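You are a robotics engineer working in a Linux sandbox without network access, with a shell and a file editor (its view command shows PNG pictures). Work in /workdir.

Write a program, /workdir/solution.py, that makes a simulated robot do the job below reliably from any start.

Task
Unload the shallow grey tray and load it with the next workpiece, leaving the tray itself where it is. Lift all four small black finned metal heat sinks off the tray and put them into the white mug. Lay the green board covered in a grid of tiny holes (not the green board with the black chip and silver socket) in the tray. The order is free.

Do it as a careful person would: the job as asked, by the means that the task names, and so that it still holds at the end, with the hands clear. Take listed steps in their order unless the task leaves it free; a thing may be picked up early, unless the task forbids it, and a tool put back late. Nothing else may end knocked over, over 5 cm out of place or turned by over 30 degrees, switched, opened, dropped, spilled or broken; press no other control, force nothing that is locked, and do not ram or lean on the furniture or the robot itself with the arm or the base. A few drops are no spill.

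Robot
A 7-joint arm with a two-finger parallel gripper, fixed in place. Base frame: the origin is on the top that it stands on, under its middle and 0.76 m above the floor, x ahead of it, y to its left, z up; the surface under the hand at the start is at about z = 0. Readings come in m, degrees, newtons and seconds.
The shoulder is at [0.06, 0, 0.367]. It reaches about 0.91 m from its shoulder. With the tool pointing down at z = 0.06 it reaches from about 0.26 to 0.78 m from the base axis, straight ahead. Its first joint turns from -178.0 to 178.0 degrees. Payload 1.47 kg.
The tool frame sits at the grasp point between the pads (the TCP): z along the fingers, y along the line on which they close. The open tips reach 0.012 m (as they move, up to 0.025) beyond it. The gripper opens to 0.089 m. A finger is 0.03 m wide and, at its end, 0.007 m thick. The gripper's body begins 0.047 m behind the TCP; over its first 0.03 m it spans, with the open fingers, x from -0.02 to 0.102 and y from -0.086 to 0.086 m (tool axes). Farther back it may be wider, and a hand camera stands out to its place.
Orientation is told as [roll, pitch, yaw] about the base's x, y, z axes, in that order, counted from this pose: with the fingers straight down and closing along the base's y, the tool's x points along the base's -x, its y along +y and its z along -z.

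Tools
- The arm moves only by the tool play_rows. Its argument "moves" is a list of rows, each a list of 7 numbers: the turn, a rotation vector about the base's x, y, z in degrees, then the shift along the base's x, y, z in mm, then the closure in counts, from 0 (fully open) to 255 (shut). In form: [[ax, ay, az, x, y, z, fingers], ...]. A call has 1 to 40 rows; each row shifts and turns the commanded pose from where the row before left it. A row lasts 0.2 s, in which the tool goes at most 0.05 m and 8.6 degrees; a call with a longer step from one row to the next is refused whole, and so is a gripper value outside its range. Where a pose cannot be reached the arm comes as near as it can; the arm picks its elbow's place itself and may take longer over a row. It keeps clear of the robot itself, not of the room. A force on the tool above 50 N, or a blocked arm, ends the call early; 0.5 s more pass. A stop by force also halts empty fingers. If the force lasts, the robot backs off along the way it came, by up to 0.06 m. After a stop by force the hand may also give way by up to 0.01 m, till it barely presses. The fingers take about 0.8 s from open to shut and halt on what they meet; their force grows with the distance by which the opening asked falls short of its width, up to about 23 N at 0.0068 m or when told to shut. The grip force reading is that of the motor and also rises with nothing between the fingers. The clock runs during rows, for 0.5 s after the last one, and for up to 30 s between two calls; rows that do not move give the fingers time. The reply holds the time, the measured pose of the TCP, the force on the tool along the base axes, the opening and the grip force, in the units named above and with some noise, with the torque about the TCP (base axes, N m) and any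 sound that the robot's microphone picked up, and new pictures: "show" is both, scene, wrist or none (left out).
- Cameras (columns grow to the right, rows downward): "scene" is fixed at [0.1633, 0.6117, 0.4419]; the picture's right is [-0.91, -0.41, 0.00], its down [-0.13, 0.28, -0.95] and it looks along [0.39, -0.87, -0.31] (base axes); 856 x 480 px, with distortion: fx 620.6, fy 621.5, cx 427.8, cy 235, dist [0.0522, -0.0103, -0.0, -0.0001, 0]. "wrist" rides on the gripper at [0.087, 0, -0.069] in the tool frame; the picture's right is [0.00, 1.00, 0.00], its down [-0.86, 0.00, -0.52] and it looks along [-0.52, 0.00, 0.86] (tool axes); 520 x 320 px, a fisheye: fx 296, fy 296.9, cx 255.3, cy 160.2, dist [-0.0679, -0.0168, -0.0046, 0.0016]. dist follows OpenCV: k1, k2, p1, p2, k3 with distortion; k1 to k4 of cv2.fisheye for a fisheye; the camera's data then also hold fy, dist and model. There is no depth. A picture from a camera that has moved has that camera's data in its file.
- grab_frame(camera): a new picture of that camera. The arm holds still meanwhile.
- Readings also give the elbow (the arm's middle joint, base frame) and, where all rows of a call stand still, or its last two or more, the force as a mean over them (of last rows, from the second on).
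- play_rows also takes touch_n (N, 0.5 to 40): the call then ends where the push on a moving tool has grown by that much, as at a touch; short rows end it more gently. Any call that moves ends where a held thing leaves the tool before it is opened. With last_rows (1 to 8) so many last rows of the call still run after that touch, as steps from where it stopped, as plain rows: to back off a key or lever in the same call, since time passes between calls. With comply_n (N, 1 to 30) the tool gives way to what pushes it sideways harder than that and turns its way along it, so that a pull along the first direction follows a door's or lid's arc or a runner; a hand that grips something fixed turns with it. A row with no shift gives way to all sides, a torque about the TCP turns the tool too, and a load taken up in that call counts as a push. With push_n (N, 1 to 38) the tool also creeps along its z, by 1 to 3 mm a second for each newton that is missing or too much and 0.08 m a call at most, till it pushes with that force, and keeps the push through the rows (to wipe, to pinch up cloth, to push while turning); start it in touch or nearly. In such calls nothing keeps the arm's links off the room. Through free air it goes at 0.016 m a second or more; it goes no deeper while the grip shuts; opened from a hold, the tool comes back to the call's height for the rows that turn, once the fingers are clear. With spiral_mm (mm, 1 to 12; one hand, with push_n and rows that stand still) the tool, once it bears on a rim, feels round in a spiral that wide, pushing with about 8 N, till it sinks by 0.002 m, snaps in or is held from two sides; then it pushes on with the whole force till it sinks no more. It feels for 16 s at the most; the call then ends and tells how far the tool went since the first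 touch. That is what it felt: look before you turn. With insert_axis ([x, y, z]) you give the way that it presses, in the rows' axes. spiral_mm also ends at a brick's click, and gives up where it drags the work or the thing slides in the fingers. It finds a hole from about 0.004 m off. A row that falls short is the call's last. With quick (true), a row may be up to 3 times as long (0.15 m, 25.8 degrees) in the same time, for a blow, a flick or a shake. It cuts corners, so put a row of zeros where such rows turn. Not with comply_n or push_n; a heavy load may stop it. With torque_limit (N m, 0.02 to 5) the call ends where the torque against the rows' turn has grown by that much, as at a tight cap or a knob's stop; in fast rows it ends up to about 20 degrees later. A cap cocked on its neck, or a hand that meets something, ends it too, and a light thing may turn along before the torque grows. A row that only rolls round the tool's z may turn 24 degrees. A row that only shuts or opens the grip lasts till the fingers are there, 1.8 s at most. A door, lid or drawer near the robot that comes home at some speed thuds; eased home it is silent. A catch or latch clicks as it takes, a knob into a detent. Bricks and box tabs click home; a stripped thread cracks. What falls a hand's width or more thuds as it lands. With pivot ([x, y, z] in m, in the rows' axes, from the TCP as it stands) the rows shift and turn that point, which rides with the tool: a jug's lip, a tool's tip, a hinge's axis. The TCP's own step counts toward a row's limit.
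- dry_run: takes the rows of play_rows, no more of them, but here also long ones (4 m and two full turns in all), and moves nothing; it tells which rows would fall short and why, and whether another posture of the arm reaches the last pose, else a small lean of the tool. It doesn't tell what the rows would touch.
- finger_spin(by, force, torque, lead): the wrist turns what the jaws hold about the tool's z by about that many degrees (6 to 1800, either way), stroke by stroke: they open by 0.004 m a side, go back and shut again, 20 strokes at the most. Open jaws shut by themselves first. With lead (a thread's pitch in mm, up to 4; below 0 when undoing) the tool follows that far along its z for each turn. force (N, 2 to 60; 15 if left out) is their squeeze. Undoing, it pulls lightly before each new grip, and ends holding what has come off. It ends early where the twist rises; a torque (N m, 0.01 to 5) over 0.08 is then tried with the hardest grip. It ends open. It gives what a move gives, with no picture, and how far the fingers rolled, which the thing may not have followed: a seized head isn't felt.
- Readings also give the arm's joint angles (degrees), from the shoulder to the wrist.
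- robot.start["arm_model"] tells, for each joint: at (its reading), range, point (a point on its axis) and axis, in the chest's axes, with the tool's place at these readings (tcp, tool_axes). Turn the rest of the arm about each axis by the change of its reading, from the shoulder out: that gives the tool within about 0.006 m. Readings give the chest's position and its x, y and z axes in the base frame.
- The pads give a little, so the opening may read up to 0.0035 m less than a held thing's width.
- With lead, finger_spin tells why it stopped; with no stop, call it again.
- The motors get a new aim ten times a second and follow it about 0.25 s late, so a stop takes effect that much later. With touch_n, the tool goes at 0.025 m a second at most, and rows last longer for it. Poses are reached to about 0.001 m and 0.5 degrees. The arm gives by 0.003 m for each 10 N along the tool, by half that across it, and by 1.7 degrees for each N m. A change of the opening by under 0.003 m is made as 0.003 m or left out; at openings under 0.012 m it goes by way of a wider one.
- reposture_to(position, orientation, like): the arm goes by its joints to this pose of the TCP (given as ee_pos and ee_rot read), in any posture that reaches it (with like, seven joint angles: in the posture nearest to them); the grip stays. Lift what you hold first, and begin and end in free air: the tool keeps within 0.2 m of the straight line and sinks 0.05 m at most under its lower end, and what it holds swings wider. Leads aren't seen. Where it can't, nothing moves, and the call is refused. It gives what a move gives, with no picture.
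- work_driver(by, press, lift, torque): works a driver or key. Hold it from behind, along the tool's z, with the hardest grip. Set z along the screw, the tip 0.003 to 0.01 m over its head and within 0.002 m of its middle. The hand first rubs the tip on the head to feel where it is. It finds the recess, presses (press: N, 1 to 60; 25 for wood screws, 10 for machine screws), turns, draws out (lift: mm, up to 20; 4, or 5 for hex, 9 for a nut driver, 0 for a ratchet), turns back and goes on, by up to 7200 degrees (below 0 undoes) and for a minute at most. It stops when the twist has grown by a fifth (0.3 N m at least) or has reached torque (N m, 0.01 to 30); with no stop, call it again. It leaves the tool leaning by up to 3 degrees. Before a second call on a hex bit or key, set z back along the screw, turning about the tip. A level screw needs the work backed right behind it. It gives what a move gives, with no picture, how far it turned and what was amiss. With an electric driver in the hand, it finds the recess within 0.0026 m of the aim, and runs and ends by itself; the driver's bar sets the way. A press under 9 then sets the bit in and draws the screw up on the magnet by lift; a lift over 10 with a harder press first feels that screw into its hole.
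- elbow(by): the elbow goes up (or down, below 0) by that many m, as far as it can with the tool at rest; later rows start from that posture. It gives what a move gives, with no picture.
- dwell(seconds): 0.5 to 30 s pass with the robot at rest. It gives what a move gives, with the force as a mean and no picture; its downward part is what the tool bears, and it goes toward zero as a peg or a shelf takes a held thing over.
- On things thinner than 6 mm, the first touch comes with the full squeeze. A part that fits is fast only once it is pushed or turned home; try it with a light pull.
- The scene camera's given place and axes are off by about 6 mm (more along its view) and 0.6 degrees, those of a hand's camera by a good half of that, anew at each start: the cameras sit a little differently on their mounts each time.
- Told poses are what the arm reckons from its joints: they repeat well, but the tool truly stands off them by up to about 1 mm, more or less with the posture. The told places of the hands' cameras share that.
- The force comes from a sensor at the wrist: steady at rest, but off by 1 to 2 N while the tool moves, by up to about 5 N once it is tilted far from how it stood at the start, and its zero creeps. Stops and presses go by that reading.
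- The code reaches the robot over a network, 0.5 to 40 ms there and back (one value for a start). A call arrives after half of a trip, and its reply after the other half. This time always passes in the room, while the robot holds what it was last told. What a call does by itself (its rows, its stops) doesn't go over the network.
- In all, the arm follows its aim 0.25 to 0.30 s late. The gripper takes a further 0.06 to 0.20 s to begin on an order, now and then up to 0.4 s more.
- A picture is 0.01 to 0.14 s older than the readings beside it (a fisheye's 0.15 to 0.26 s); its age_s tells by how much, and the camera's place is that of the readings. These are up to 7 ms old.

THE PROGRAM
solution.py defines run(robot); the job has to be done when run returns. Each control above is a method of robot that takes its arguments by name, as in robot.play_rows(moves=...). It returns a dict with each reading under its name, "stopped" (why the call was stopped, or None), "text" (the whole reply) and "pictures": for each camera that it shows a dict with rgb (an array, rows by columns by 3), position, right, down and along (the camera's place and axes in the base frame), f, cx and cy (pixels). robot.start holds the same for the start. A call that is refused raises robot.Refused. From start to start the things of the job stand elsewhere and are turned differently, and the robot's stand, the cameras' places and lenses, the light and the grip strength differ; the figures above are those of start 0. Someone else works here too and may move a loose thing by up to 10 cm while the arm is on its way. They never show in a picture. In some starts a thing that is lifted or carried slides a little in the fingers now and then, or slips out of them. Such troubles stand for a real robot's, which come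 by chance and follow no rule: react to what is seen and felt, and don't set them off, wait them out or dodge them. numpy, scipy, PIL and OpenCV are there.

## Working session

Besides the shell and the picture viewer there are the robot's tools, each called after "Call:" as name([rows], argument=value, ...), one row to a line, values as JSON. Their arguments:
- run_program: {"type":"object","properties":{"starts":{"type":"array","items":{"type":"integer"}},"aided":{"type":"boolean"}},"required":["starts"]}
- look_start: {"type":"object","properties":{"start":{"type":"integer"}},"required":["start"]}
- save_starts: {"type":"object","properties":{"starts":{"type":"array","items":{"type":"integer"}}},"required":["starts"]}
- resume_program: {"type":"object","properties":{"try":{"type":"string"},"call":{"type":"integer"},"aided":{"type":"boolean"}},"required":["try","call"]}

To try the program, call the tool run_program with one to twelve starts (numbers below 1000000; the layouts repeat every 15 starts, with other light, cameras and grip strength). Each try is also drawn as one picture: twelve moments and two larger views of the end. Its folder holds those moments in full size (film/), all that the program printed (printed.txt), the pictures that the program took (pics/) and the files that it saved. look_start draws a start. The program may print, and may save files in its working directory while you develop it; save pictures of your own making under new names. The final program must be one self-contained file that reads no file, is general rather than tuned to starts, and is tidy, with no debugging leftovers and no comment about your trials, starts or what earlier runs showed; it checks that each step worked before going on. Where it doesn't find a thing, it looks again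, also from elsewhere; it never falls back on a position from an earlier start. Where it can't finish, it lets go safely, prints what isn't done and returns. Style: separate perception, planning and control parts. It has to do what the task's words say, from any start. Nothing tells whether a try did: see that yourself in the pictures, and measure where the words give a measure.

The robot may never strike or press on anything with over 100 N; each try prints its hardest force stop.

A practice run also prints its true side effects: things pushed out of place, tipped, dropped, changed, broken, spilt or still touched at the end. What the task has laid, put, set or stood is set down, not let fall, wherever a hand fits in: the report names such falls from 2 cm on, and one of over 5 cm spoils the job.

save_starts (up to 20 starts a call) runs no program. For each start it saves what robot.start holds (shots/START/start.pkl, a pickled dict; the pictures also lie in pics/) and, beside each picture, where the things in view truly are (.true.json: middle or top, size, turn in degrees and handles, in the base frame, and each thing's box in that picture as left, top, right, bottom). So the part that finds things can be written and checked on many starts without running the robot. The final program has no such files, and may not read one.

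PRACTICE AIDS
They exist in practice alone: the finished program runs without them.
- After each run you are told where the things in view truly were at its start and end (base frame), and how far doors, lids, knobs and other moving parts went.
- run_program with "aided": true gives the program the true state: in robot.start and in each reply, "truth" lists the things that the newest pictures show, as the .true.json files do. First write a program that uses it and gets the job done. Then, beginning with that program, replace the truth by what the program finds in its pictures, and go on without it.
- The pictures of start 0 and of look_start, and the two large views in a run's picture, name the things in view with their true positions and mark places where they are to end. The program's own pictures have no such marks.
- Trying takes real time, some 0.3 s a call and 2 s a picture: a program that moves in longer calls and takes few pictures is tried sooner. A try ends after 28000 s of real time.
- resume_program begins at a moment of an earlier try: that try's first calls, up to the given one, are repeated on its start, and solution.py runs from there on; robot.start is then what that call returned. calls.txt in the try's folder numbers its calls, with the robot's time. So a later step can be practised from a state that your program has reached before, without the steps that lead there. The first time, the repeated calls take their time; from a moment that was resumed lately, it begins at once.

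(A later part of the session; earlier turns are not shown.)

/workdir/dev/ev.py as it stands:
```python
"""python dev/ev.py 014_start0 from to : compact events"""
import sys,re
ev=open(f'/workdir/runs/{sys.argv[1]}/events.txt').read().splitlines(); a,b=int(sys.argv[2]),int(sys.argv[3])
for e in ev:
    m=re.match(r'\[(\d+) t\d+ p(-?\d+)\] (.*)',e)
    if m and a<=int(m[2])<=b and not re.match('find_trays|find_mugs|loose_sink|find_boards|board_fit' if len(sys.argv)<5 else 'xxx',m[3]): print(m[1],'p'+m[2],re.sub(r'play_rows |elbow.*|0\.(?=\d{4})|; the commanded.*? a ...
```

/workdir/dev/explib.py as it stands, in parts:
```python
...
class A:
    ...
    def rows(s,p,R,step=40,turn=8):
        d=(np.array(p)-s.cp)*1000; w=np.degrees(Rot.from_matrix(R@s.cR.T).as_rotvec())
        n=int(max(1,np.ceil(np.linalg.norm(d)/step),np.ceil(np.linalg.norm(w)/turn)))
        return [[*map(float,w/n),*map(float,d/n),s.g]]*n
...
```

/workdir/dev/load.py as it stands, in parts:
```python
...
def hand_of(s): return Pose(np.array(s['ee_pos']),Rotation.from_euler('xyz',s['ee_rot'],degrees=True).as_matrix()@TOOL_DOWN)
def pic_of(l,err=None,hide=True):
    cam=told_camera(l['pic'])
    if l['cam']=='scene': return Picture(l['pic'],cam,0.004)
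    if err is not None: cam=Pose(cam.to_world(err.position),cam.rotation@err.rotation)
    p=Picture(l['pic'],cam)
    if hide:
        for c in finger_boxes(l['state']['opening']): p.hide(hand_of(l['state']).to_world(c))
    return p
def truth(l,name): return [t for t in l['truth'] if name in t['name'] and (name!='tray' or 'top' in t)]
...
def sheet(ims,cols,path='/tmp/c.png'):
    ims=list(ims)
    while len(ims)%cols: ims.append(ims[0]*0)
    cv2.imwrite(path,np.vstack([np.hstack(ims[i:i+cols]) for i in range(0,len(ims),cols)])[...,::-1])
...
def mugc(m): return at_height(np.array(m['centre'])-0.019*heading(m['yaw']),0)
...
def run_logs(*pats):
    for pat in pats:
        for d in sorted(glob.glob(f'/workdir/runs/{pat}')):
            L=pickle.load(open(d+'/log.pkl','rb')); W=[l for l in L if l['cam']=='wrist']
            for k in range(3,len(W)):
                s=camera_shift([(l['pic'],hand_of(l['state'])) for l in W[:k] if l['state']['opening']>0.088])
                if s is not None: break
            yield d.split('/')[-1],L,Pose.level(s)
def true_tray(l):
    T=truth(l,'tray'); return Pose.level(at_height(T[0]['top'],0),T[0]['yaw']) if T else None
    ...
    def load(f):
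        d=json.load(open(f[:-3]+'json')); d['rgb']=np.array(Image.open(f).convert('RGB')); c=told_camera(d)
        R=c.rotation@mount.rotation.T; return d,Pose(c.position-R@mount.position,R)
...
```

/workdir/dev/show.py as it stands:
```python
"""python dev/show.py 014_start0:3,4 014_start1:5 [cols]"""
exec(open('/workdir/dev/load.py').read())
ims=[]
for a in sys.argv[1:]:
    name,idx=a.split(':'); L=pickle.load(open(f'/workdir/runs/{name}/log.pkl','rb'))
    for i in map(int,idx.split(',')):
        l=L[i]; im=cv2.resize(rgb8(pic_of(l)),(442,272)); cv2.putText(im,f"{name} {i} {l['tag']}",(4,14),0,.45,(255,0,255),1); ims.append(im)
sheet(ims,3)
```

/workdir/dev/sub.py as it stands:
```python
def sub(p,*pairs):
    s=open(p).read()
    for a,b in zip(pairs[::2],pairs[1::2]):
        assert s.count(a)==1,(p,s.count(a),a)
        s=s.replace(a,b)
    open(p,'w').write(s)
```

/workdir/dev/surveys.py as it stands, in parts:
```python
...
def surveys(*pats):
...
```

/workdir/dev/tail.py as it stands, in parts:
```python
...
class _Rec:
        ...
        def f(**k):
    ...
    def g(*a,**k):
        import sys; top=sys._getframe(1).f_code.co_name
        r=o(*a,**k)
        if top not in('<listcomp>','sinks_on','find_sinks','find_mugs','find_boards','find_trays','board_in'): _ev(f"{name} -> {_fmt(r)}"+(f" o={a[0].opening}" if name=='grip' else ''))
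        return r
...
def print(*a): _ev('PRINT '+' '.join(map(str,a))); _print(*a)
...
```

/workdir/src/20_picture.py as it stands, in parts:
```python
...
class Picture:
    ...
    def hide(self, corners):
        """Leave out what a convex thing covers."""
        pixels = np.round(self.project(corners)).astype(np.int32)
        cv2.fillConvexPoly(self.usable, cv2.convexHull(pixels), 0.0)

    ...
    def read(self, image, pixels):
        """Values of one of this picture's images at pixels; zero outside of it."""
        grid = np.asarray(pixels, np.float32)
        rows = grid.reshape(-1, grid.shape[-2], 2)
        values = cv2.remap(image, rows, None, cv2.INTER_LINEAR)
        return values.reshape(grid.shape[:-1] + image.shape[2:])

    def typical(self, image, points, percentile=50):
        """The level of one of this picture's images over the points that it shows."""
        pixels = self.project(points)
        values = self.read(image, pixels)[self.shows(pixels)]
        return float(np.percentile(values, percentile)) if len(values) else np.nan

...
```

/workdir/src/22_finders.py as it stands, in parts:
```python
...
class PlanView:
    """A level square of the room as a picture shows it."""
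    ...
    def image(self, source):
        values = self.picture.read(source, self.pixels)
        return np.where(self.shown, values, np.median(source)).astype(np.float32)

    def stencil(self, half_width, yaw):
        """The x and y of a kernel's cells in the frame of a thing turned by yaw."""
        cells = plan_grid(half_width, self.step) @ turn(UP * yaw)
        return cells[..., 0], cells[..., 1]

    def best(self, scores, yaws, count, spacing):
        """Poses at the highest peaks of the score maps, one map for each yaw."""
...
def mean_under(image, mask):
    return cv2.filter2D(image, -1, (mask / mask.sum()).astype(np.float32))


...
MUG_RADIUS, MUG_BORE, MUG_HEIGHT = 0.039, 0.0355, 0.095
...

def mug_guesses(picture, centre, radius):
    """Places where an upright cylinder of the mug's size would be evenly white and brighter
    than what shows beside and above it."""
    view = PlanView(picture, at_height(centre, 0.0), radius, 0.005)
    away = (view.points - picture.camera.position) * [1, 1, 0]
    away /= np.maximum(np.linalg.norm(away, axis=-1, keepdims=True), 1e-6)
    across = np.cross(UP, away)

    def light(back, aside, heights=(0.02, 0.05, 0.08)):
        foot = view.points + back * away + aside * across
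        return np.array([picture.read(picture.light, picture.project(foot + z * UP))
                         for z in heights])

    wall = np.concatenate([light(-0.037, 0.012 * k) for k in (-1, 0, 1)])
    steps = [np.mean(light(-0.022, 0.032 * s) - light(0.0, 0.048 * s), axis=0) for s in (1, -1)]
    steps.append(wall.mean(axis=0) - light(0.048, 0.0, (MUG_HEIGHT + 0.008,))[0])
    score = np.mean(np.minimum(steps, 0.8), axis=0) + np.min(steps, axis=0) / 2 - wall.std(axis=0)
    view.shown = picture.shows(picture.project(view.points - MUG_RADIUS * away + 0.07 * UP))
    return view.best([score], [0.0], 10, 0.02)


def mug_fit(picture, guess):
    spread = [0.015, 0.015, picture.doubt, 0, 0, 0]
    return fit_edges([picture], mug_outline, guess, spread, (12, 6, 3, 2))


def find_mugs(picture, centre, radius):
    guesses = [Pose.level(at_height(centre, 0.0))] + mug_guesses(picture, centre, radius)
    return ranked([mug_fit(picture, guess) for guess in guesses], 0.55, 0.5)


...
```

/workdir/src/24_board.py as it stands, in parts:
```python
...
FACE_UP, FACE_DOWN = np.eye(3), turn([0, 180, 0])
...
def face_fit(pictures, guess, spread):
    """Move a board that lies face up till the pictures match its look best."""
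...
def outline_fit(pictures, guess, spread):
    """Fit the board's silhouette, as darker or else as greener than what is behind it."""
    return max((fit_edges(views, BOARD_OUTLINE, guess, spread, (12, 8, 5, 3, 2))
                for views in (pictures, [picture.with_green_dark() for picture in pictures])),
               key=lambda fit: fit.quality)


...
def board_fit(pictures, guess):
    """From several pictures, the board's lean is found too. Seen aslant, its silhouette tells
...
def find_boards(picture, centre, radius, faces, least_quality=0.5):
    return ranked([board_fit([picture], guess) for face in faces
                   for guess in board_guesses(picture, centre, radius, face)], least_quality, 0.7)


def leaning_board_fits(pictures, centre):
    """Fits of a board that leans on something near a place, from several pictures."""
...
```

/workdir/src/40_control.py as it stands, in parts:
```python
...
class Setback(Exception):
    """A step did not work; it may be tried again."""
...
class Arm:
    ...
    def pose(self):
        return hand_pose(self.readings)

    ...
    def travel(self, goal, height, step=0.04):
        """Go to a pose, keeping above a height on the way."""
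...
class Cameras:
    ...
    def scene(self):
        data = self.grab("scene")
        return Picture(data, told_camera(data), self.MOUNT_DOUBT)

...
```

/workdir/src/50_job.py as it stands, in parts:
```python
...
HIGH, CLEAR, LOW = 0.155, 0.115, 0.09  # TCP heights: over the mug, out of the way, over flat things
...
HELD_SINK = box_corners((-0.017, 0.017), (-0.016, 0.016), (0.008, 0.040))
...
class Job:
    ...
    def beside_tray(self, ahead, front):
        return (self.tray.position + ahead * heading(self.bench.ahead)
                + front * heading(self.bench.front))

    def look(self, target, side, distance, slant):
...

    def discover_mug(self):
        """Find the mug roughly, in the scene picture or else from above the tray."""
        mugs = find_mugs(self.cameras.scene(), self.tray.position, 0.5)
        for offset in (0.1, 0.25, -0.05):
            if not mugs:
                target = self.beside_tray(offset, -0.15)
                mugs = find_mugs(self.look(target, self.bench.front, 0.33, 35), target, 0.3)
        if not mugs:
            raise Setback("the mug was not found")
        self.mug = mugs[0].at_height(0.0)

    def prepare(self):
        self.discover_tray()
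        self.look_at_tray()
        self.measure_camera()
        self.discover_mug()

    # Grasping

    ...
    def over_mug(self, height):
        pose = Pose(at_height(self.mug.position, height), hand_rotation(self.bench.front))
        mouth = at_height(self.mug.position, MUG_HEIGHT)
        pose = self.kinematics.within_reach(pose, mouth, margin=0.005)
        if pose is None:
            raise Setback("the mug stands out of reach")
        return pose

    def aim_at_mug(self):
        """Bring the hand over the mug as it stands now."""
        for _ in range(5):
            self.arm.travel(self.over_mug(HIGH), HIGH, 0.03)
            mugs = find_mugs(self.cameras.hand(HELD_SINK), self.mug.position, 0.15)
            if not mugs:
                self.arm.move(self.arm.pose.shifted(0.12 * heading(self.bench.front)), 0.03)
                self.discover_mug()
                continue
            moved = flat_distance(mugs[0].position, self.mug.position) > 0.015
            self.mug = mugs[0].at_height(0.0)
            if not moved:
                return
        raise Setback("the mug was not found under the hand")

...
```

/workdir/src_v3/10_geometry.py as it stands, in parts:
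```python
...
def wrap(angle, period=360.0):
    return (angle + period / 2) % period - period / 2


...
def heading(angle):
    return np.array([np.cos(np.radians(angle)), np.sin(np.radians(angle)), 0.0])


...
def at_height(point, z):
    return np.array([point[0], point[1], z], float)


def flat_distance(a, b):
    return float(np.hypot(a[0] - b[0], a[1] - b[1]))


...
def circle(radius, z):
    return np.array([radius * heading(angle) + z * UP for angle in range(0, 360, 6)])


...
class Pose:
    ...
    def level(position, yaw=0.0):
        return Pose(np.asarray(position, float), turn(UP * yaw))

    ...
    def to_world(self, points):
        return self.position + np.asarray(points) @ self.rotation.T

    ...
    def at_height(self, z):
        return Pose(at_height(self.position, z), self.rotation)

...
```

View /tmp/c.png

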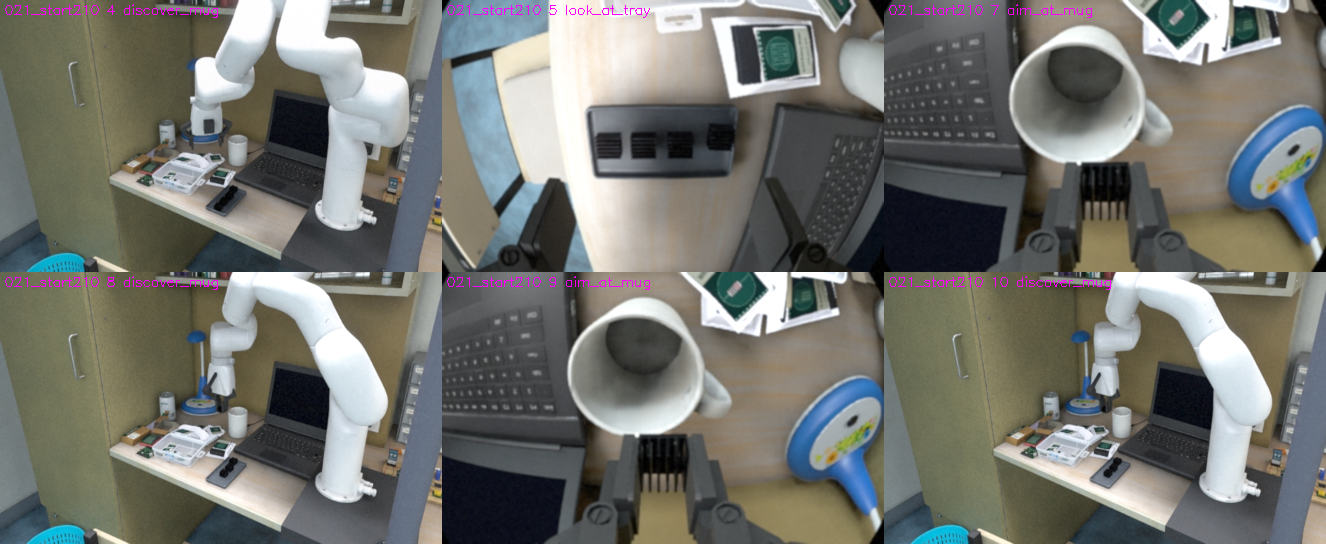

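```bash
cd /workdir && cat > /tmp/e.py <<'EOF'
import sys; sys.path.insert(0,'dev')
from sub import sub
sub('src/22_finders.py',
'''def mug_fit(picture, guess):
''','''def rim_guesses(picture, centre, radius):
    """Places where a ring of the rim's size, at its height, is brighter than what is round it."""
    view = PlanView(picture, at_height(centre, MUG_HEIGHT), radius, 0.0015)
    light = view.image(picture.light)
    x, y = view.stencil(0.05, 0.0)
    distance, angle = np.hypot(x, y), np.degrees(np.arctan2(y, x))
    steps = []
    for middle in range(0, 360, 30):
        rim, outside = ((np.abs(distance - r) < 0.002) & (np.abs(wrap(angle - middle)) < 15)
                        for r in (MUG_RADIUS - 0.002, MUG_RADIUS + 0.003))
        steps.append(np.clip(mean_under(light, rim) - mean_under(light, outside), -0.3, 0.3))
    return [peak.at_height(0.0) for peak in view.best([np.mean(steps, axis=0)], [0.0], 3, 0.02)]


def mug_fit(picture, guess):
''',
'''    guesses = [Pose.level(at_height(centre, 0.0))] + mug_guesses(picture, centre, radius)
''','''    guesses = [Pose.level(at_height(centre, 0.0)), *wall_guesses(picture, centre, radius),
               *rim_guesses(picture, centre, min(radius, 0.2))]
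''',
'def mug_guesses(','def wall_guesses(')
sub('src/50_job.py',
'''    def discover_mug(self):
        """Find the mug roughly, in the scene picture or else from above the tray."""
        mugs = find_mugs(self.cameras.scene(), self.tray.position, 0.5)
        for offset in (0.1, 0.25, -0.05):
            if not mugs:
                target = self.beside_tray(offset, -0.15)
                mugs = find_mugs(self.look(target, self.bench.front, 0.33, 35), target, 0.3)
        if not mugs:
            raise Setback("the mug was not found")
        self.mug = mugs[0].at_height(0.0)
''','''    def discover_mug(self, first_view=0):
        """Find the mug roughly, in the scene picture or from places along the bench."""
        views = (None, 0.1, 0.25, -0.05)
        for offset in views[first_view:] + views[:first_view]:
            if offset is None:
                mugs = find_mugs(self.cameras.scene(), self.tray.position, 0.5)
            else:
                target = self.beside_tray(offset, -0.15)
                mugs = find_mugs(self.look(target, self.bench.front, 0.33, 35), target, 0.3)
            if mugs:
                self.mug = mugs[0].at_height(0.0)
                return
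        raise Setback("the mug was not found")
''',
'''        for _ in range(5):
            self.arm.travel(self.over_mug(HIGH), HIGH, 0.03)
''','''        for attempt in range(1, 6):
            self.arm.travel(self.over_mug(HIGH), HIGH, 0.03)
''',
'''                self.discover_mug()
                continue
''','''                self.discover_mug(attempt)
                continue
''')
EOF
python /tmp/e.py; cat > /tmp/q.py <<'EOF'
exec(open('/workdir/dev/load.py').read())
rng=np.random.default_rng(0); rows=[]
for name,L,err in run_logs('015*','016*','017*','018*','020*','021*'):
    A=[l for l in L if l['tag']=='aim_at_mug']; out=[]
    for k in (0,-1):
        l=A[k]; T=truth(l,'mug')
        if not T: continue
        c=mugc(T[0]); h=hand_of(l['state']); p=pic_of(l,err); p.hide(h.to_world(HELD_SINK))
        G=rim_guesses(p,c+0.06*heading(rng.uniform(0,360)),0.15); f=mug_fit(p,G[0])
        out.append(f"off{1000*flat_distance(h.position,c):.0f} g{1000*flat_distance(G[0].position,c):.0f} e{1000*flat_distance(f.pose.position,c):.1f} q{f.quality:.2f} v{f.visible:.2f}")
        rows.append((flat_distance(h.position,c),flat_distance(G[0].position,c),flat_distance(f.pose.position,c),f.quality,f.visible))
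    if max(r[0] for r in rows[-2:])>0.016 or max(r[1] for r in rows[-2:])>0.004: print(name,*out,sep=' | ')
r=np.array(rows); print(len(r),r.max(0),r.min(0))
EOF
python /tmp/q.py
```

```text
015_start1 | off11 g70 e72.8 q0.20 v0.59 | off2 g68 e71.5 q0.32 v0.53
015_start19 | off16 g68 e66.6 q0.32 v0.93 | off2 g70 e71.2 q0.35 v0.57
015_start20 | off3 g96 e100.5 q0.20 v0.64 | off0 g66 e71.0 q0.30 v0.61
015_start21 | off20 g69 e69.2 q0.26 v0.89 | off2 g162 e165.7 q0.13 v0.59
015_start22 | off7 g114 e112.5 q0.23 v0.60 | off4 g67 e72.4 q0.16 v0.64
015_start23 | off14 g182 e179.6 q0.16 v1.00 | off3 g66 e67.5 q0.30 v0.59
015_start24 | off12 g104 e104.3 q0.52 v0.64 | off1 g66 e68.3 q0.34 v0.56
015_start25 | off3 g64 e63.7 q0.27 v0.61 | off2 g184 e182.8 q0.14 v1.00
015_start26 | off11 g99 e104.3 q0.36 v0.64 | off2 g64 e65.3 q0.31 v0.58
015_start27 | off10 g5 e2.2 q0.86 v0.87 | off3 g70 e71.5 q0.29 v0.59
015_start28 | off6 g66 e66.6 q0.29 v0.66 | off1 g69 e72.6 q0.32 v0.52
015_start45 | off3 g125 e122.8 q0.17 v0.66 | off2 g69 e72.6 q0.25 v0.61
016_start46 | off1 g68 e75.1 q0.16 v0.59 | off1 g68 e73.8 q0.19 v0.60
016_start47 | off16 g67 e69.3 q0.31 v0.69 | off1 g69 e73.4 q0.34 v0.52
016_start48 | off9 g96 e103.1 q0.43 v0.61 | off1 g67 e73.0 q0.27 v0.53
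016_start49 | off10 g67 e71.3 q0.33 v0.68 | off2 g121 e123.8 q0.18 v1.00
016_start50 | off18 g2 e0.8 q0.80 v0.88 | off0 g66 e66.1 q0.29 v0.57
016_start51 | off22 g73 e74.4 q0.25 v0.94 | off2 g69 e74.8 q0.29 v0.54
016_start53 | off11 g63 e61.4 q0.28 v0.61 | off2 g70 e73.9 q0.34 v0.54
016_start60 | off18 g69 e67.1 q0.22 v0.92 | off2 g71 e72.7 q0.37 v0.56
017_start50 | off17 g1 e0.7 q0.79 v0.86 | off1 g65 e67.0 q0.31 v0.56
017_start61 | off26 g76 e75.4 q0.30 v0.67 | off4 g69 e69.4 q0.38 v0.56
017_start62 | off24 g76 e75.9 q0.36 v0.94 | off2 g183 e179.6 q0.12 v1.00
017_start63 | off9 g179 e171.7 q0.19 v1.00 | off2 g67 e70.2 q0.23 v0.57
017_start64 | off28 g71 e71.3 q0.23 v0.95 | off2 g67 e67.3 q0.28 v0.51
017_start66 | off4 g112 e112.6 q0.23 v0.53 | off4 g157 e148.0 q0.16 v1.00
017_start75 | off7 g181 e175.2 q0.21 v1.00 | off1 g68 e70.2 q0.38 v0.56
017_start90 | off27 g71 e69.8 q0.29 v0.93 | off2 g70 e73.7 q0.40 v0.51
018_start105 | off7 g2 e0.7 q0.81 v0.84 | off1 g175 e178.5 q0.16 v1.00
018_start63 | off0 g180 e179.3 q0.16 v1.00 | off2 g67 e71.4 q0.21 v0.55
018_start68 | off2 g72 e74.6 q0.32 v0.53 | off2 g176 e168.1 q0.21 v1.00
018_start70 | off7 g61 e59.7 q0.31 v0.74 | off2 g67 e71.6 q0.31 v0.53
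020_start124 | off16 g69 e73.0 q0.32 v0.56 | off1 g131 e135.9 q0.25 v0.51
020_start125 | off21 g72 e71.5 q0.26 v0.95 | off2 g112 e109.1 q0.19 v0.59
020_start128 | off20 g69 e66.9 q0.27 v0.98 | off1 g70 e70.8 q0.36 v0.52
020_start130 | off14 g66 e64.6 q0.26 v0.74 | off1 g68 e73.7 q0.34 v0.48
021_start200 | off2 g69 e72.4 q0.23 v0.55 | off2 g68 e69.8 q0.32 v0.59
021_start201 | off7 g66 e67.8 q0.34 v0.66 | off2 g71 e74.7 q0.36 v0.53
021_start202 | off6 g67 e73.7 q0.30 v0.55 | off0 g68 e69.9 q0.39 v0.54
021_start203 | off5 g70 e71.5 q0.27 v0.52 | off1 g68 e69.6 q0.31 v0.51
021_start204 | off11 g177 e176.5 q0.14 v1.00 | off3 g69 e74.3 q0.31 v0.59
021_start210 | off30 g3 e1.7 q0.77 v0.89 | off31 g3 e1.8 q0.78 v0.89
84 [0.031 0.184 0.183 0.861 1.   ] [0.    0.001 0.001 0.121 0.479]
```

```bash
cd /workdir && cat > /tmp/e.py <<'EOF'
import sys; sys.path.insert(0,'dev')
from sub import sub
sub('src/22_finders.py',
'''    light = view.image(picture.light)
    x, y = view.stencil(0.05, 0.0)
''','''    light, shown = view.image(picture.light), view.shown.astype(np.float32)
    x, y = view.stencil(0.05, 0.0)
''',
'''        steps.append(np.clip(mean_under(light, rim) - mean_under(light, outside), -0.3, 0.3))
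''','''        step = np.clip(mean_under(light, rim) - mean_under(light, outside), -0.3, 0.3)
        steps.append(step * (mean_under(shown, rim | outside) > 0.9))
    view.shown[:] = True
''')
EOF
python /tmp/e.py; sed -i 's/if max(r\[0\] for r in rows\[-2:\])>0.016 or max(r\[1\] for r in rows\[-2:\])>0.004/if max(r[2] for r in rows[-2:])>0.003 or min(r[3] for r in rows[-2:])<0.68/' /tmp/q.py; python /tmp/q.py
```

```text
015_start1 | off11 g70 e72.8 q0.20 v0.59 | off2 g157 e150.5 q0.15 v1.00
015_start19 | off16 g72 e72.8 q0.25 v0.76 | off2 g71 e71.1 q0.36 v0.57
015_start20 | off3 g96 e100.5 q0.20 v0.64 | off0 g176 e176.7 q0.12 v1.00
015_start21 | off20 g69 e69.2 q0.26 v0.89 | off2 g162 e165.7 q0.13 v0.59
015_start22 | off7 g114 e112.5 q0.23 v0.60 | off4 g100 e104.8 q0.40 v0.61
015_start23 | off14 g182 e179.6 q0.16 v1.00 | off3 g220 e206.0 q0.22 v1.00
015_start24 | off12 g104 e104.2 q0.48 v0.65 | off1 g66 e68.3 q0.34 v0.56
015_start25 | off3 g65 e66.2 q0.34 v0.59 | off2 g184 e182.8 q0.14 v1.00
015_start26 | off11 g99 e104.3 q0.36 v0.64 | off2 g65 e65.6 q0.31 v0.57
015_start27 | off10 g5 e2.2 q0.86 v0.87 | off3 g72 e72.4 q0.27 v0.58
015_start28 | off6 g66 e67.1 q0.30 v0.66 | off1 g178 e178.7 q0.13 v1.00
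015_start45 | off3 g125 e122.8 q0.17 v0.66 | off2 g69 e72.6 q0.25 v0.61
016_start46 | off1 g69 e72.7 q0.29 v0.55 | off1 g71 e73.3 q0.31 v0.54
016_start47 | off16 g69 e69.8 q0.31 v0.68 | off1 g179 e179.4 q0.17 v1.00
016_start48 | off9 g96 e103.1 q0.43 v0.61 | off1 g96 e103.2 q0.28 v0.58
016_start49 | off10 g67 e71.3 q0.33 v0.68 | off2 g64 e66.6 q0.15 v0.64
016_start50 | off18 g2 e0.8 q0.80 v0.88 | off0 g92 e95.2 q0.16 v0.62
016_start51 | off22 g72 e69.6 q0.29 v1.00 | off2 g67 e68.3 q0.19 v0.64
016_start53 | off11 g100 e105.1 q0.49 v0.57 | off2 g184 e183.3 q0.13 v1.00
016_start60 | off18 g164 e166.6 q0.42 v0.43 | off2 g65 e65.9 q0.21 v0.65
017_start50 | off17 g3 e0.7 q0.81 v0.86 | off1 g65 e67.0 q0.31 v0.56
017_start61 | off26 g76 e75.4 q0.30 v0.67 | off4 g69 e69.4 q0.38 v0.56
017_start62 | off24 g73 e73.8 q0.20 v1.00 | off2 g183 e179.6 q0.12 v1.00
017_start63 | off9 g179 e171.7 q0.19 v1.00 | off2 g68 e73.6 q0.30 v0.53
017_start64 | off28 g208 e195.1 q0.17 v1.00 | off2 g130 e137.3 q0.28 v0.46
017_start66 | off4 g107 e105.2 q0.23 v0.53 | off4 g157 e148.0 q0.16 v1.00
017_start75 | off7 g181 e175.2 q0.21 v1.00 | off1 g182 e181.0 q0.15 v1.00
017_start90 | off27 g68 e66.7 q0.36 v0.99 | off2 g70 e73.7 q0.40 v0.51
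018_start105 | off7 g2 e0.7 q0.81 v0.84 | off1 g175 e178.5 q0.16 v1.00
018_start63 | off0 g180 e179.3 q0.16 v1.00 | off2 g67 e71.4 q0.21 v0.55
018_start68 | off2 g72 e74.6 q0.32 v0.53 | off2 g176 e168.1 q0.21 v1.00
018_start70 | off7 g63 e59.2 q0.32 v0.75 | off2 g67 e71.6 q0.31 v0.53
020_start124 | off16 g69 e73.0 q0.32 v0.56 | off1 g131 e135.9 q0.25 v0.51
020_start125 | off21 g72 e71.5 q0.26 v0.95 | off2 g112 e109.1 q0.19 v0.59
020_start128 | off20 g71 e70.0 q0.23 v0.91 | off1 g182 e185.2 q0.17 v1.00
020_start130 | off14 g67 e68.5 q0.26 v0.65 | off1 g180 e173.2 q0.15 v1.00
021_start200 | off2 g69 e72.4 q0.23 v0.55 | off2 g67 e68.5 q0.20 v0.59
021_start201 | off7 g66 e67.8 q0.34 v0.66 | off2 g71 e74.7 q0.36 v0.53
021_start202 | off6 g67 e73.7 q0.30 v0.55 | off0 g144 e150.6 q0.31 v0.44
021_start203 | off5 g216 e200.7 q0.19 v1.00 | off1 g68 e69.6 q0.31 v0.51
021_start204 | off11 g177 e176.5 q0.14 v1.00 | off3 g152 e156.1 q0.33 v0.47
84 [0.031 0.22  0.206 0.861 1.   ] [0.    0.002 0.001 0.121 0.429]
```

```bash
cd /workdir && cat > /tmp/r.py <<'EOF'
exec(open('/workdir/dev/load.py').read())
ims=[]
for name,L,err in run_logs('015_start1','015_start19','021_start210'):
    l=[l for l in L if l['tag']=='aim_at_mug'][0]; c=mugc(truth(l,'mug')[0]); h=hand_of(l['state']); p=pic_of(l,err); p.hide(h.to_world(HELD_SINK))
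    v=PlanView(p,at_height(c,MUG_HEIGHT),0.1,0.0005); im=cv2.cvtColor(np.clip(255*np.exp(v.image(p.light))**.7,0,255).astype(np.uint8),cv2.COLOR_GRAY2RGB)
    cv2.circle(im,(200,200),78,(255,255,0),1); ims.append(im)
    prof=[p.typical(p.light,c+circle(r/1000,MUG_HEIGHT)) for r in range(30,47)]; print(np.round(prof,2))
sheet(ims,3)
EOF
python /tmp/r.py
```

```text
[-1.82 -1.66 -1.67 -1.61 -1.38 -1.01 -0.5  -0.23 -0.23 -0.13 -0.14 -0.37 -0.64 -0.69 -0.71 -0.72 -0.75]
[-2.05 -1.98 -1.83 -1.73 -1.43 -1.13 -0.66 -0.56 -0.48 -0.28 -0.17 -0.2  -0.36 -0.5  -0.59 -0.66 -0.85]
[-0.93 -0.9  -0.89 -0.86 -0.84 -0.71 -0.45 -0.24 -0.21 -0.25 -0.37 -0.71 -1.02 -1.07 -1.08 -1.08 -1.07]
```

View /tmp/c.png

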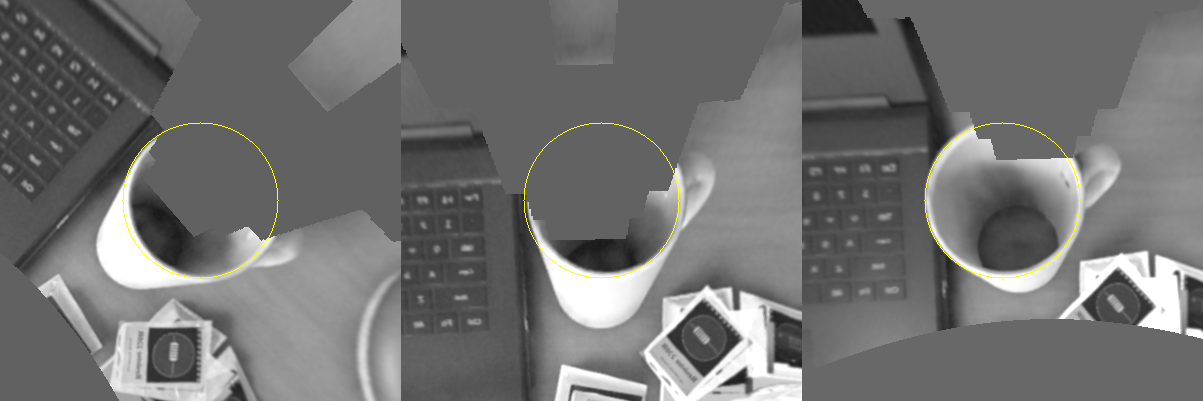

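```bash
cd /workdir && cat > /tmp/e.py <<'EOF'
import sys; sys.path.insert(0,'dev')
from sub import sub
sub('src/22_finders.py',
'''is brighter than what is round it."""
    view = PlanView(picture, at_height(centre, MUG_HEIGHT)''','''is brighter than its two sides."""
    view = PlanView(picture, at_height(centre, MUG_HEIGHT)''',
'''    for middle in range(0, 360, 30):
        rim, outside = ((np.abs(distance - r) < 0.002) & (np.abs(wrap(angle - middle)) < 15)
                        for r in (MUG_RADIUS - 0.002, MUG_RADIUS + 0.003))
        step = np.clip(mean_under(light, rim) - mean_under(light, outside), -0.3, 0.3)
        steps.append(step * (mean_under(shown, rim | outside) > 0.9))
''','''    for middle in range(0, 360, 20):
        inside, rim, outside = (
            (np.abs(distance - r) < 0.002) & (np.abs(wrap(angle - middle)) < 10)
            for r in (MUG_BORE - 0.003, MUG_BORE + 0.002, MUG_RADIUS + 0.004))
        step = sum(np.clip(mean_under(light, rim) - mean_under(light, side), -0.6, most)
                   for side, most in ((inside, 0.5), (outside, 0.2)))
        steps.append(step * (mean_under(shown, inside | outside) > 0.9))
''')
EOF
python /tmp/e.py; cat > /tmp/q.py <<'EOF'
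exec(open('/workdir/dev/load.py').read())
rng=np.random.default_rng(0); rows=[]
for name,L,err in run_logs('015*','016*','017*','018*','020*','021*'):
    A=[l for l in L if l['tag']=='aim_at_mug']; out=[]
    for k in (0,-1):
        l=A[k]; T=truth(l,'mug')
        if not T: continue
        c=mugc(T[0]); h=hand_of(l['state']); p=pic_of(l,err); p.hide(h.to_world(HELD_SINK)); cc=c+0.06*heading(rng.uniform(0,360))
        G=rim_guesses(p,cc,0.15); rank=[i for i,g in enumerate(G) if flat_distance(g.position,c)<0.005]
        M=find_mugs(p,cc,0.15); e=flat_distance(M[0].position,c) if M else 1
        out.append(f"off{1000*flat_distance(h.position,c):.0f} rank{rank} e{1000*e:.1f} n{len(M)}")
        rows.append((flat_distance(h.position,c),rank[0] if rank else 9,e,len(M)))
    if max(r[2] for r in rows[-2:])>0.003 or max(r[3] for r in rows[-2:])>1: print(name,*out,sep=' | ')
r=np.array(rows); print(len(r),np.bincount(r[:,1].astype(int)),np.bincount(r[r[:,0]>0.012,1].astype(int)),r.max(0))
EOF
python /tmp/q.py
```

```text
015_start19 | off16 rank[0] e3.1 n1 | off2 rank[0] e2.4 n1
015_start23 | off14 rank[0] e3.6 n1 | off3 rank[0] e3.8 n1
017_start61 | off26 rank[1] e3.0 n1 | off4 rank[0] e3.3 n1
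017_start66 | off4 rank[] e3.6 n1 | off4 rank[] e3.4 n1
84 [74  2  0  0  0  0  0  0  0  8] [14  2  0  0  0  0  0  0  0  3] [0.031 9.    0.004 1.   ]
```

```bash
cd /workdir && cat > /tmp/q.py <<'EOF'
exec(open('/workdir/dev/load.py').read())
E=[]
for d in sorted(glob.glob('/workdir/runs/01[5-8]*')+glob.glob('/workdir/runs/02*')):
    L=pickle.load(open(d+'/log.pkl','rb')); l=[l for l in L if l['tag']=='discover_mug'][0]; tr=true_tray(L[2]); c=mugc([m for l in L for m in truth(l,'mug')][0])
    M=find_mugs(pic_of(l),tr.position,0.5); E.append(round(1000*flat_distance(M[0].position,c)) if M else None)
print(E)
EOF
python /tmp/q.py; python dev/ev.py 021_start202 38 52 all | grep -v "board_fit.*q0\.[0-5]" | cut -c1-170 | head -50
```

```text
[11, 16, None, 5, 6, 12, 11, None, 10, 9, 6, None, None, 15, 23, 9, 18, 22, 10, 18, 17, 26, 24, 8, 28, None, 6, 27, 7, 8, None, 7, 8, 30, 16, 18, None, 9, 5, 5, 10, 30]
183 p38 find_boards -> [P(5917,5535,0020 y51 t0)]
193 p41 find_boards -> [P(5916,5538,0079 y52 t0) P(6344,6537,0074 y49 t0) P(5742,5598,-0523 y142 t0) P(5791,6324,0208 y133 t0) P(6146,5985,-0064 y141 t0) P(56
193 p41 board_fit -> F(P(5915,5538,0102 y52 t11) q0.82 v1.00)
193 p41 find_boards -> [P(5917,5542,0081 y52 t0) P(6082,5497,-0506 y141 t0) P(5766,6311,0169 y132 t0) P(6160,6000,-0035 y143 t0) P(5670,4760,0134 y43 t0)]
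193 p41 board_fit -> F(P(5915,5539,0100 y52 t10) q0.82 v1.00)
193 p41 find_boards -> [P(5915,5540,0100 y51 t0) P(6351,6508,0093 y47 t0) P(6114,5287,-0614 y139 t0) P(6165,5971,-0097 y142 t0) P(5751,6359,0184 y136 t0)]
193 p41 board_fit -> F(P(5915,5538,0101 y52 t10) q0.82 v1.00)
193 p41 board_fit -> F(P(5914,5538,0103 y52 t11) q0.83 v1.00)
193 p41 board_fit -> F(P(5914,5538,0103 y52 t11) q0.83 v1.00)
193 p41 locate_board -> [P(5914,5538,0103 y52 t11) [pic pic pic]]
193 p41 untried -> G(P(6013,5675,0399 y137 t20) o0.014 c1.53)
196 p42 board_fit -> F(P(5910,5529,0089 y52 t13) q0.85 v1.00)
196 p42 untried -> G(P(6006,5663,0393 y137 t20) o0.014 c1.42)
199 p42 feel -> 0003
201 p43 board_fit -> F(P(5904,5534,0101 y52 t13) q0.87 v0.71)
202 p43 feel -> 0006
203 p43 grip -> True o=0032
203 p43 way_out -> [-0.005   0141  0.004 ]
205 p43 PRINT Setback: it slipped out of the fingers.
206 p43 stopped in row 1: the held thing left the tool [0.595 0.581 0.09 ] o=0.0 
211 p44 find_trays -> [P(3463,3335,0000 y135 t0) P(3586,3211,0000 y135 t0)]
211 p44 board_in -> None
214 p45 find_boards -> [P(6058,5881,0049 y43 t0) P(6340,6520,0018 y47 t0)]
223 p48 find_boards -> [P(6057,5886,0121 y43 t0) P(6147,5754,-0448 y132 t0) P(6356,6652,-0039 y134 t0) P(7377,5797,-0110 y138 t0)]
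223 p48 board_fit -> F(P(6060,5888,0131 y43 t7) q0.85 v1.00)
223 p48 board_fit -> F(P(6139,5822,0003 y133 t38) q0.63 v1.00)
223 p48 find_boards -> [P(6062,5890,0107 y43 t0) P(6238,5847,-0488 y133 t0)]
223 p48 board_fit -> F(P(6059,5887,0132 y43 t6) q0.85 v1.00)
223 p48 board_fit -> F(P(6138,5828,0040 y134 t39) q0.63 v1.00)
223 p48 find_boards -> [P(6059,5883,0125 y43 t0) P(6234,5684,-0435 y133 t0) P(6357,6503,0082 y47 t0) P(7576,5643,-0161 y139 t0) P(6904,6115,-0004 y137 t0)]
223 p48 board_fit -> F(P(6059,5887,0131 y43 t6) q0.85 v1.00)
223 p48 board_fit -> F(P(6143,5819,0001 y133 t39) q0.62 v1.00)
223 p48 board_fit -> F(P(6060,5888,0130 y43 t7) q0.85 v1.00)
223 p48 board_fit -> F(P(6060,5888,0130 y43 t7) q0.85 v1.00)
223 p48 locate_board -> [P(6060,5888,0131 y43 t7) [pic pic pic]]
223 p48 untried -> G(P(5839,5683,0383 y138 t17) o0.014 c-0.01)
226 p49 board_fit -> F(P(6059,5880,0112 y43 t1) q0.83 v1.00)
226 p49 untried -> G(P(5839,5674,0364 y138 t17) o0.014 c-0.01)
229 p49 feel -> 0013
231 p50 board_fit -> F(P(6083,5883,0094 y44 t0) q0.82 v0.73)
232 p50 feel -> 0009
233 p50 grip -> True o=0024
233 p50 way_out -> [-0053  0045  0.004 ]
238 p51 tray_fit -> F(P(3481,3309,0000 y135 t0) q0.96 v0.53)
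240 p51 stopped in row 14: the force on the tool changed by as much as was ask at [0.331 0.313 0.036] o=0024 
240 p51 feel -> 0095
247 p52 find_trays -> [P(3447,3324,0000 y135 t0) P(3580,3191,0000 y135 t0)]
247 p52 board_in -> P(3486,3311,0150 y44 t0)
247 p52 RESULT 0 landed [0.592, 0.554, 0.011] tilt 10 -> P(3486,3311,0150 y44 t0) pictures 31..52
```

```bash
cd /workdir && python - <<'EOF'
exec(open('/workdir/dev/load.py').read())
L=pickle.load(open('runs/021_start202/log.pkl','rb')); last=None
for i,l in enumerate(L):
    for t in truth(l,'controller'):
        if t['centre']!=last: print(i,l['tag'],t['centre'],t['yaw'],t.get('tilt')); last=t['centre']
EOF
python dev/ev.py 021_start202 70 86 | cut -c1-150
```

```text
23 locate_board [0.536, 0.6, 0.006] -135.0 0
38 locate_board [0.536, 0.601, 0.006] -135.0 0
45 locate_board [0.535, 0.602, 0.006] -135.0 0
63 survey [0.532, 0.605, 0.006] -131.0 0
81 aim_at_tray [0.312, 0.379, 0.071] -134.0 23
82 aim_at_tray [0.312, 0.379, 0.136] -134.0 23
83 aim_at_tray [0.377, 0.455, 0.136] -134.0 23
84 aim_at_tray [0.247, 0.303, 0.136] -134.0 23
85 look_at_tray [0.314, 0.384, 0.018] -136.0 0
92 look_at_tray [0.283, 0.419, 0.006] -135.0 1
328 p71 locate_board -> [P(3473,3304,0121 y45 t2) [pic pic pic]]
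328 p71 untried -> G(P(3296,3127,0381 y140 t0) o0.014 c-0.89)
331 p72 untried -> G(P(3637,3467,0355 y130 t0) o0.014 c1.68)
336 p72 feel -> 0006
339 p73 stopped in row 11: the force on the tool changed by as much as was ask at [0.364 0.346 0.037] o=0136 
339 p73 feel -> 0012
340 p73 grip -> True o=0024
340 p73 way_out -> [-0053  0045  0.004 ]
343 p73 CYCLE 2
344 p73 INJECTED the held thing left the tool at [0.537 0.514 0.089] o=0.0 
344 p73 PRINT Setback: it slipped out of the fingers.
350 p74 board_in -> None
363 p78 locate_board -> [P(5747,5632,0193 y47 t34) [pic pic pic]]
363 p78 untried -> G(P(5619,5496,0576 y142 t8) o0.014 c1.63)
366 p79 untried -> G(P(5792,5686,0212 y47 t17) o0.075 c10.53)
369 p79 feel -> 0009
372 p80 stopped in row 11: the force on the tool changed by as much as was ask at [0.578 0.568 0.027] o=0748 
372 p80 feel -> 0055
373 p80 grip -> True o=0668
373 p80 way_out -> [-0053  0045  0.004 ]
378 p81 tray_fit -> F(P(3491,3320,0000 y135 t0) q0.00 v0.42)
381 p82 tray_fit -> F(P(3774,3025,0000 y146 t0) q0.29 v0.27)
384 p83 tray_fit -> F(P(3455,3324,0000 y135 t0) q0.00 v0.00)
387 p84 tray_fit -> F(P(3467,3347,0000 y135 t0) q0.82 v1.00)
390 p84 stopped in row 2: the force on the tool changed by as much as was aske at [0.351 0.338 0.04 ] o=0664 
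390 p84 feel -> 0344
398 p85 board_in -> P(3535,3386,0167 y44 t0)
398 p85 RESULT 2 landed [0.576, 0.563, 0.02] tilt 29 -> P(3535,3386,0167 y44 t0) pictures 68..85
```

```bash
cd /workdir && python dev/show.py 021_start202:76,79,80,81 021_start203:48,51 ; python dev/ev.py 021_start202 78 79 all | grep "p79 board_fit\|locate"; python dev/ev.py 021_start203 44 74 | cut -c1-150
```

```text
363 p78 locate_board -> [P(5747,5632,0193 y47 t34) [pic pic pic]]
366 p79 board_fit -> F(P(5752,5637,0186 y44 t44) q0.75 v1.00)
205 p44 untried -> G(P(5151,-0027,0360 y94 t0) o0.014 c-3.27)
208 p44 feel -> 0013
211 p45 feel -> 0011
212 p45 grip -> True o=0024
212 p45 way_out -> [0001 0.007  0.004 ]
215 p45 CYCLE 1
216 p45 INJECTED the held thing left the tool at [ 0.792 -0.011  0.089] o=0.0 
216 p45 PRINT Setback: it slipped out of the fingers.
222 p46 board_in -> None
235 p50 locate_board -> [P(8662,-0061,0153 y14 t4) [pic pic pic]]
235 p50 untried -> G(P(8805,-0027,0380 y99 t36) o0.014 c2.74)
238 p51 untried -> G(P(8803,-0031,0378 y100 t36) o0.014 c2.74)
241 p51 feel -> 0015
244 p52 stopped in row 11: the force on the tool changed by as much as was ask at [ 0.879 -0.004  0.043] o=0.014 
244 p52 feel -> 0054
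245 p52 grip -> False o=0.0
247 p52 PRINT Setback: the grasp missed.
252 p53 board_in -> None
265 p57 locate_board -> [P(8641,-0046,0162 y11 t6) [pic pic pic]]
265 p57 untried -> G(P(8766,0120,0394 y97 t33) o0.014 c3.59)
268 p58 untried -> G(P(8762,0116,0382 y97 t33) o0.014 c3.59)
271 p58 feel -> 0025
274 p59 stopped in row 10: the force on the tool changed by as much as was ask at [0.874 0.012 0.044] o=0136 
274 p59 feel -> 0058
275 p59 grip -> False o=0.0
277 p59 PRINT Setback: the grasp missed.
282 p60 board_in -> None
295 p64 locate_board -> [P(8644,-0050,0153 y6 t5) [pic pic pic]]
295 p64 untried -> G(P(8805,-0173,0379 y92 t36) o0.014 c4.10)
298 p65 untried -> G(P(8806,-0178,0381 y92 t35) o0.014 c3.97)
301 p65 feel -> 0011
304 p66 stopped in row 11: the force on the tool changed by as much as was ask at [ 0.879 -0.018  0.042] o=0.014 
304 p66 feel -> 0037
305 p66 grip -> False o=0.0
307 p66 PRINT Setback: the grasp missed.
312 p67 board_in -> None
325 p71 locate_board -> [P(8656,-0040,0162 y3 t7) [pic pic pic]]
325 p71 untried -> G(P(8805,-0033,0390 y-91 t35) o0.014 c4.11)
328 p72 untried -> G(P(8808,-0044,0392 y-91 t35) o0.014 c4.12)
331 p72 feel -> 0006
334 p73 stopped in row 11: the force on the tool changed by as much as was ask at [ 0.881 -0.005  0.042] o=0.014 
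334 p73 feel -> 0030
335 p73 grip -> False o=0.0
337 p73 PRINT Setback: the grasp missed.
337 p73 RESULT 1 landed [0.866, -0.008, 0.016] tilt 5 -> None pictures 40..73
```

View /tmp/c.png

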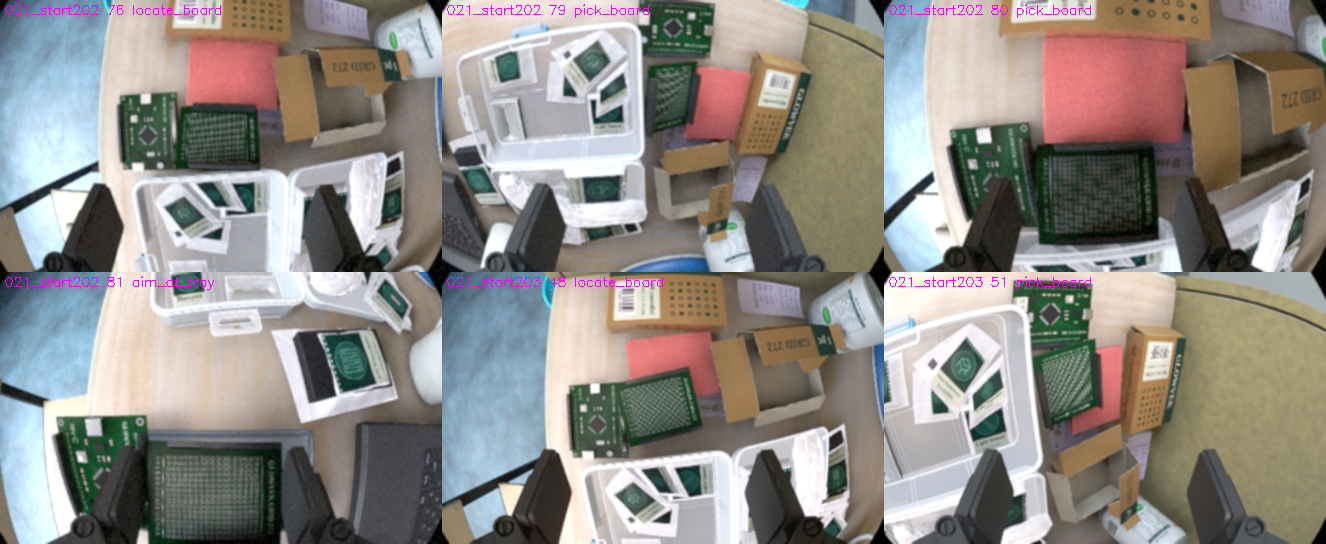

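```bash
cd /workdir && grep -h "grip -> True" runs/01[3-8]*/events.txt runs/02*/events.txt | sed 's/.*o=//' | sort -n | awk '$1<0.012 || $1>0.04' | uniq -c | tr '\n' ';' | tr -s ' '; echo; cat > /tmp/s.py <<'EOF'
exec(open('/workdir/dev/load.py').read())
S=[]
for name,L,err in run_logs('014*','016*','017*','021*','022*','023*'):
    for k,l in enumerate(L):
        if l['tag']=='survey' and L[k-1]['tag']=='locate_board':
            T=truth(l,'perforated')
            if T and T[0].get('tilt',0)>4:
                nxt=[m for m in L[k+2:k+3] if m['tag']=='pick_board']
                S.append((name,k,T[0],[(dict(pic=m['pic'],cam='wrist',state=m['state'])) for m in L[k-1:k+2]+nxt],err.position))
pickle.dump(S,open('/tmp/surveys.pkl','wb')); print(len(S))
EOF
python /tmp/s.py; cat > /tmp/q.py <<'EOF'
exec(open('/workdir/dev/load.py').read())
def er(f,t):
    c=f.pose.to_world([0,0,0.002])-t['centre']; return f"{1000*np.linalg.norm(c):4.1f}mm {np.degrees(np.arccos(f.pose.rotation[2,2]))-t['tilt']:4.0f}d q{f.quality:.2f}"
sp=[0.006,0.006,0.005,5,5,10]
for name,k,t,ls,e in pickle.load(open('/tmp/surveys.pkl','rb')):
    if not 12<t['tilt']<100: continue
    P=[pic_of(l,Pose.level(e)) for l in ls]; spot=at_height(t['centre'],0.012)
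    fits=[board_fit(P[:3],b) for p in P[:1] for b in find_boards(p,spot,0.12,(FACE_UP,))[:2]]+leaning_board_fits(P[:3],spot)
    f=max(fits,key=lambda f:f.quality); o=outline_fit(P[:3],f.pose,sp); a=face_fit(P[:3],f.pose,sp)
    s=f"{name} {k} t{t['tilt']} best {er(f,t)} | look {er(a,t)} | outline {er(o,t)}"
    if len(P)>3: s+=f" || look2 {er(face_fit([P[0],P[3]],f.pose,sp),t)} outline2 {er(outline_fit([P[0],P[3]],f.pose,sp),t)}"
    print(s)
EOF
python /tmp/q.py
```

```text
 10 0.0023; 55 0.0024; 2 0.0025; 7 0.0026; 16 0.0027; 13 0.0028; 12 0.0029; 1 0.003; 2 0.0032; 1 0.0035; 1 0.0036; 1 0.0039; 1 0.004; 1 0.0556; 7 0.064; 1 0.0645; 1 0.0647; 1 0.0668;
165
014_start4 44 t39 best 116.5mm  -32d q0.46 | look 115.3mm  -30d q0.46 | outline 116.2mm  -28d q0.23
014_start4 48 t39 best  2.1mm    0d q0.84 | look  3.1mm    1d q0.81 | outline  2.1mm    0d q0.86Traceback (most recent call last):
  File "/tmp/q.py", line 9, in <module>
    f=max(fits,key=lambda f:f.quality); o=outline_fit(P[:3],f.pose,sp); a=face_fit(P[:3],f.pose,sp)
ValueError: max() iterable argument is empty
```

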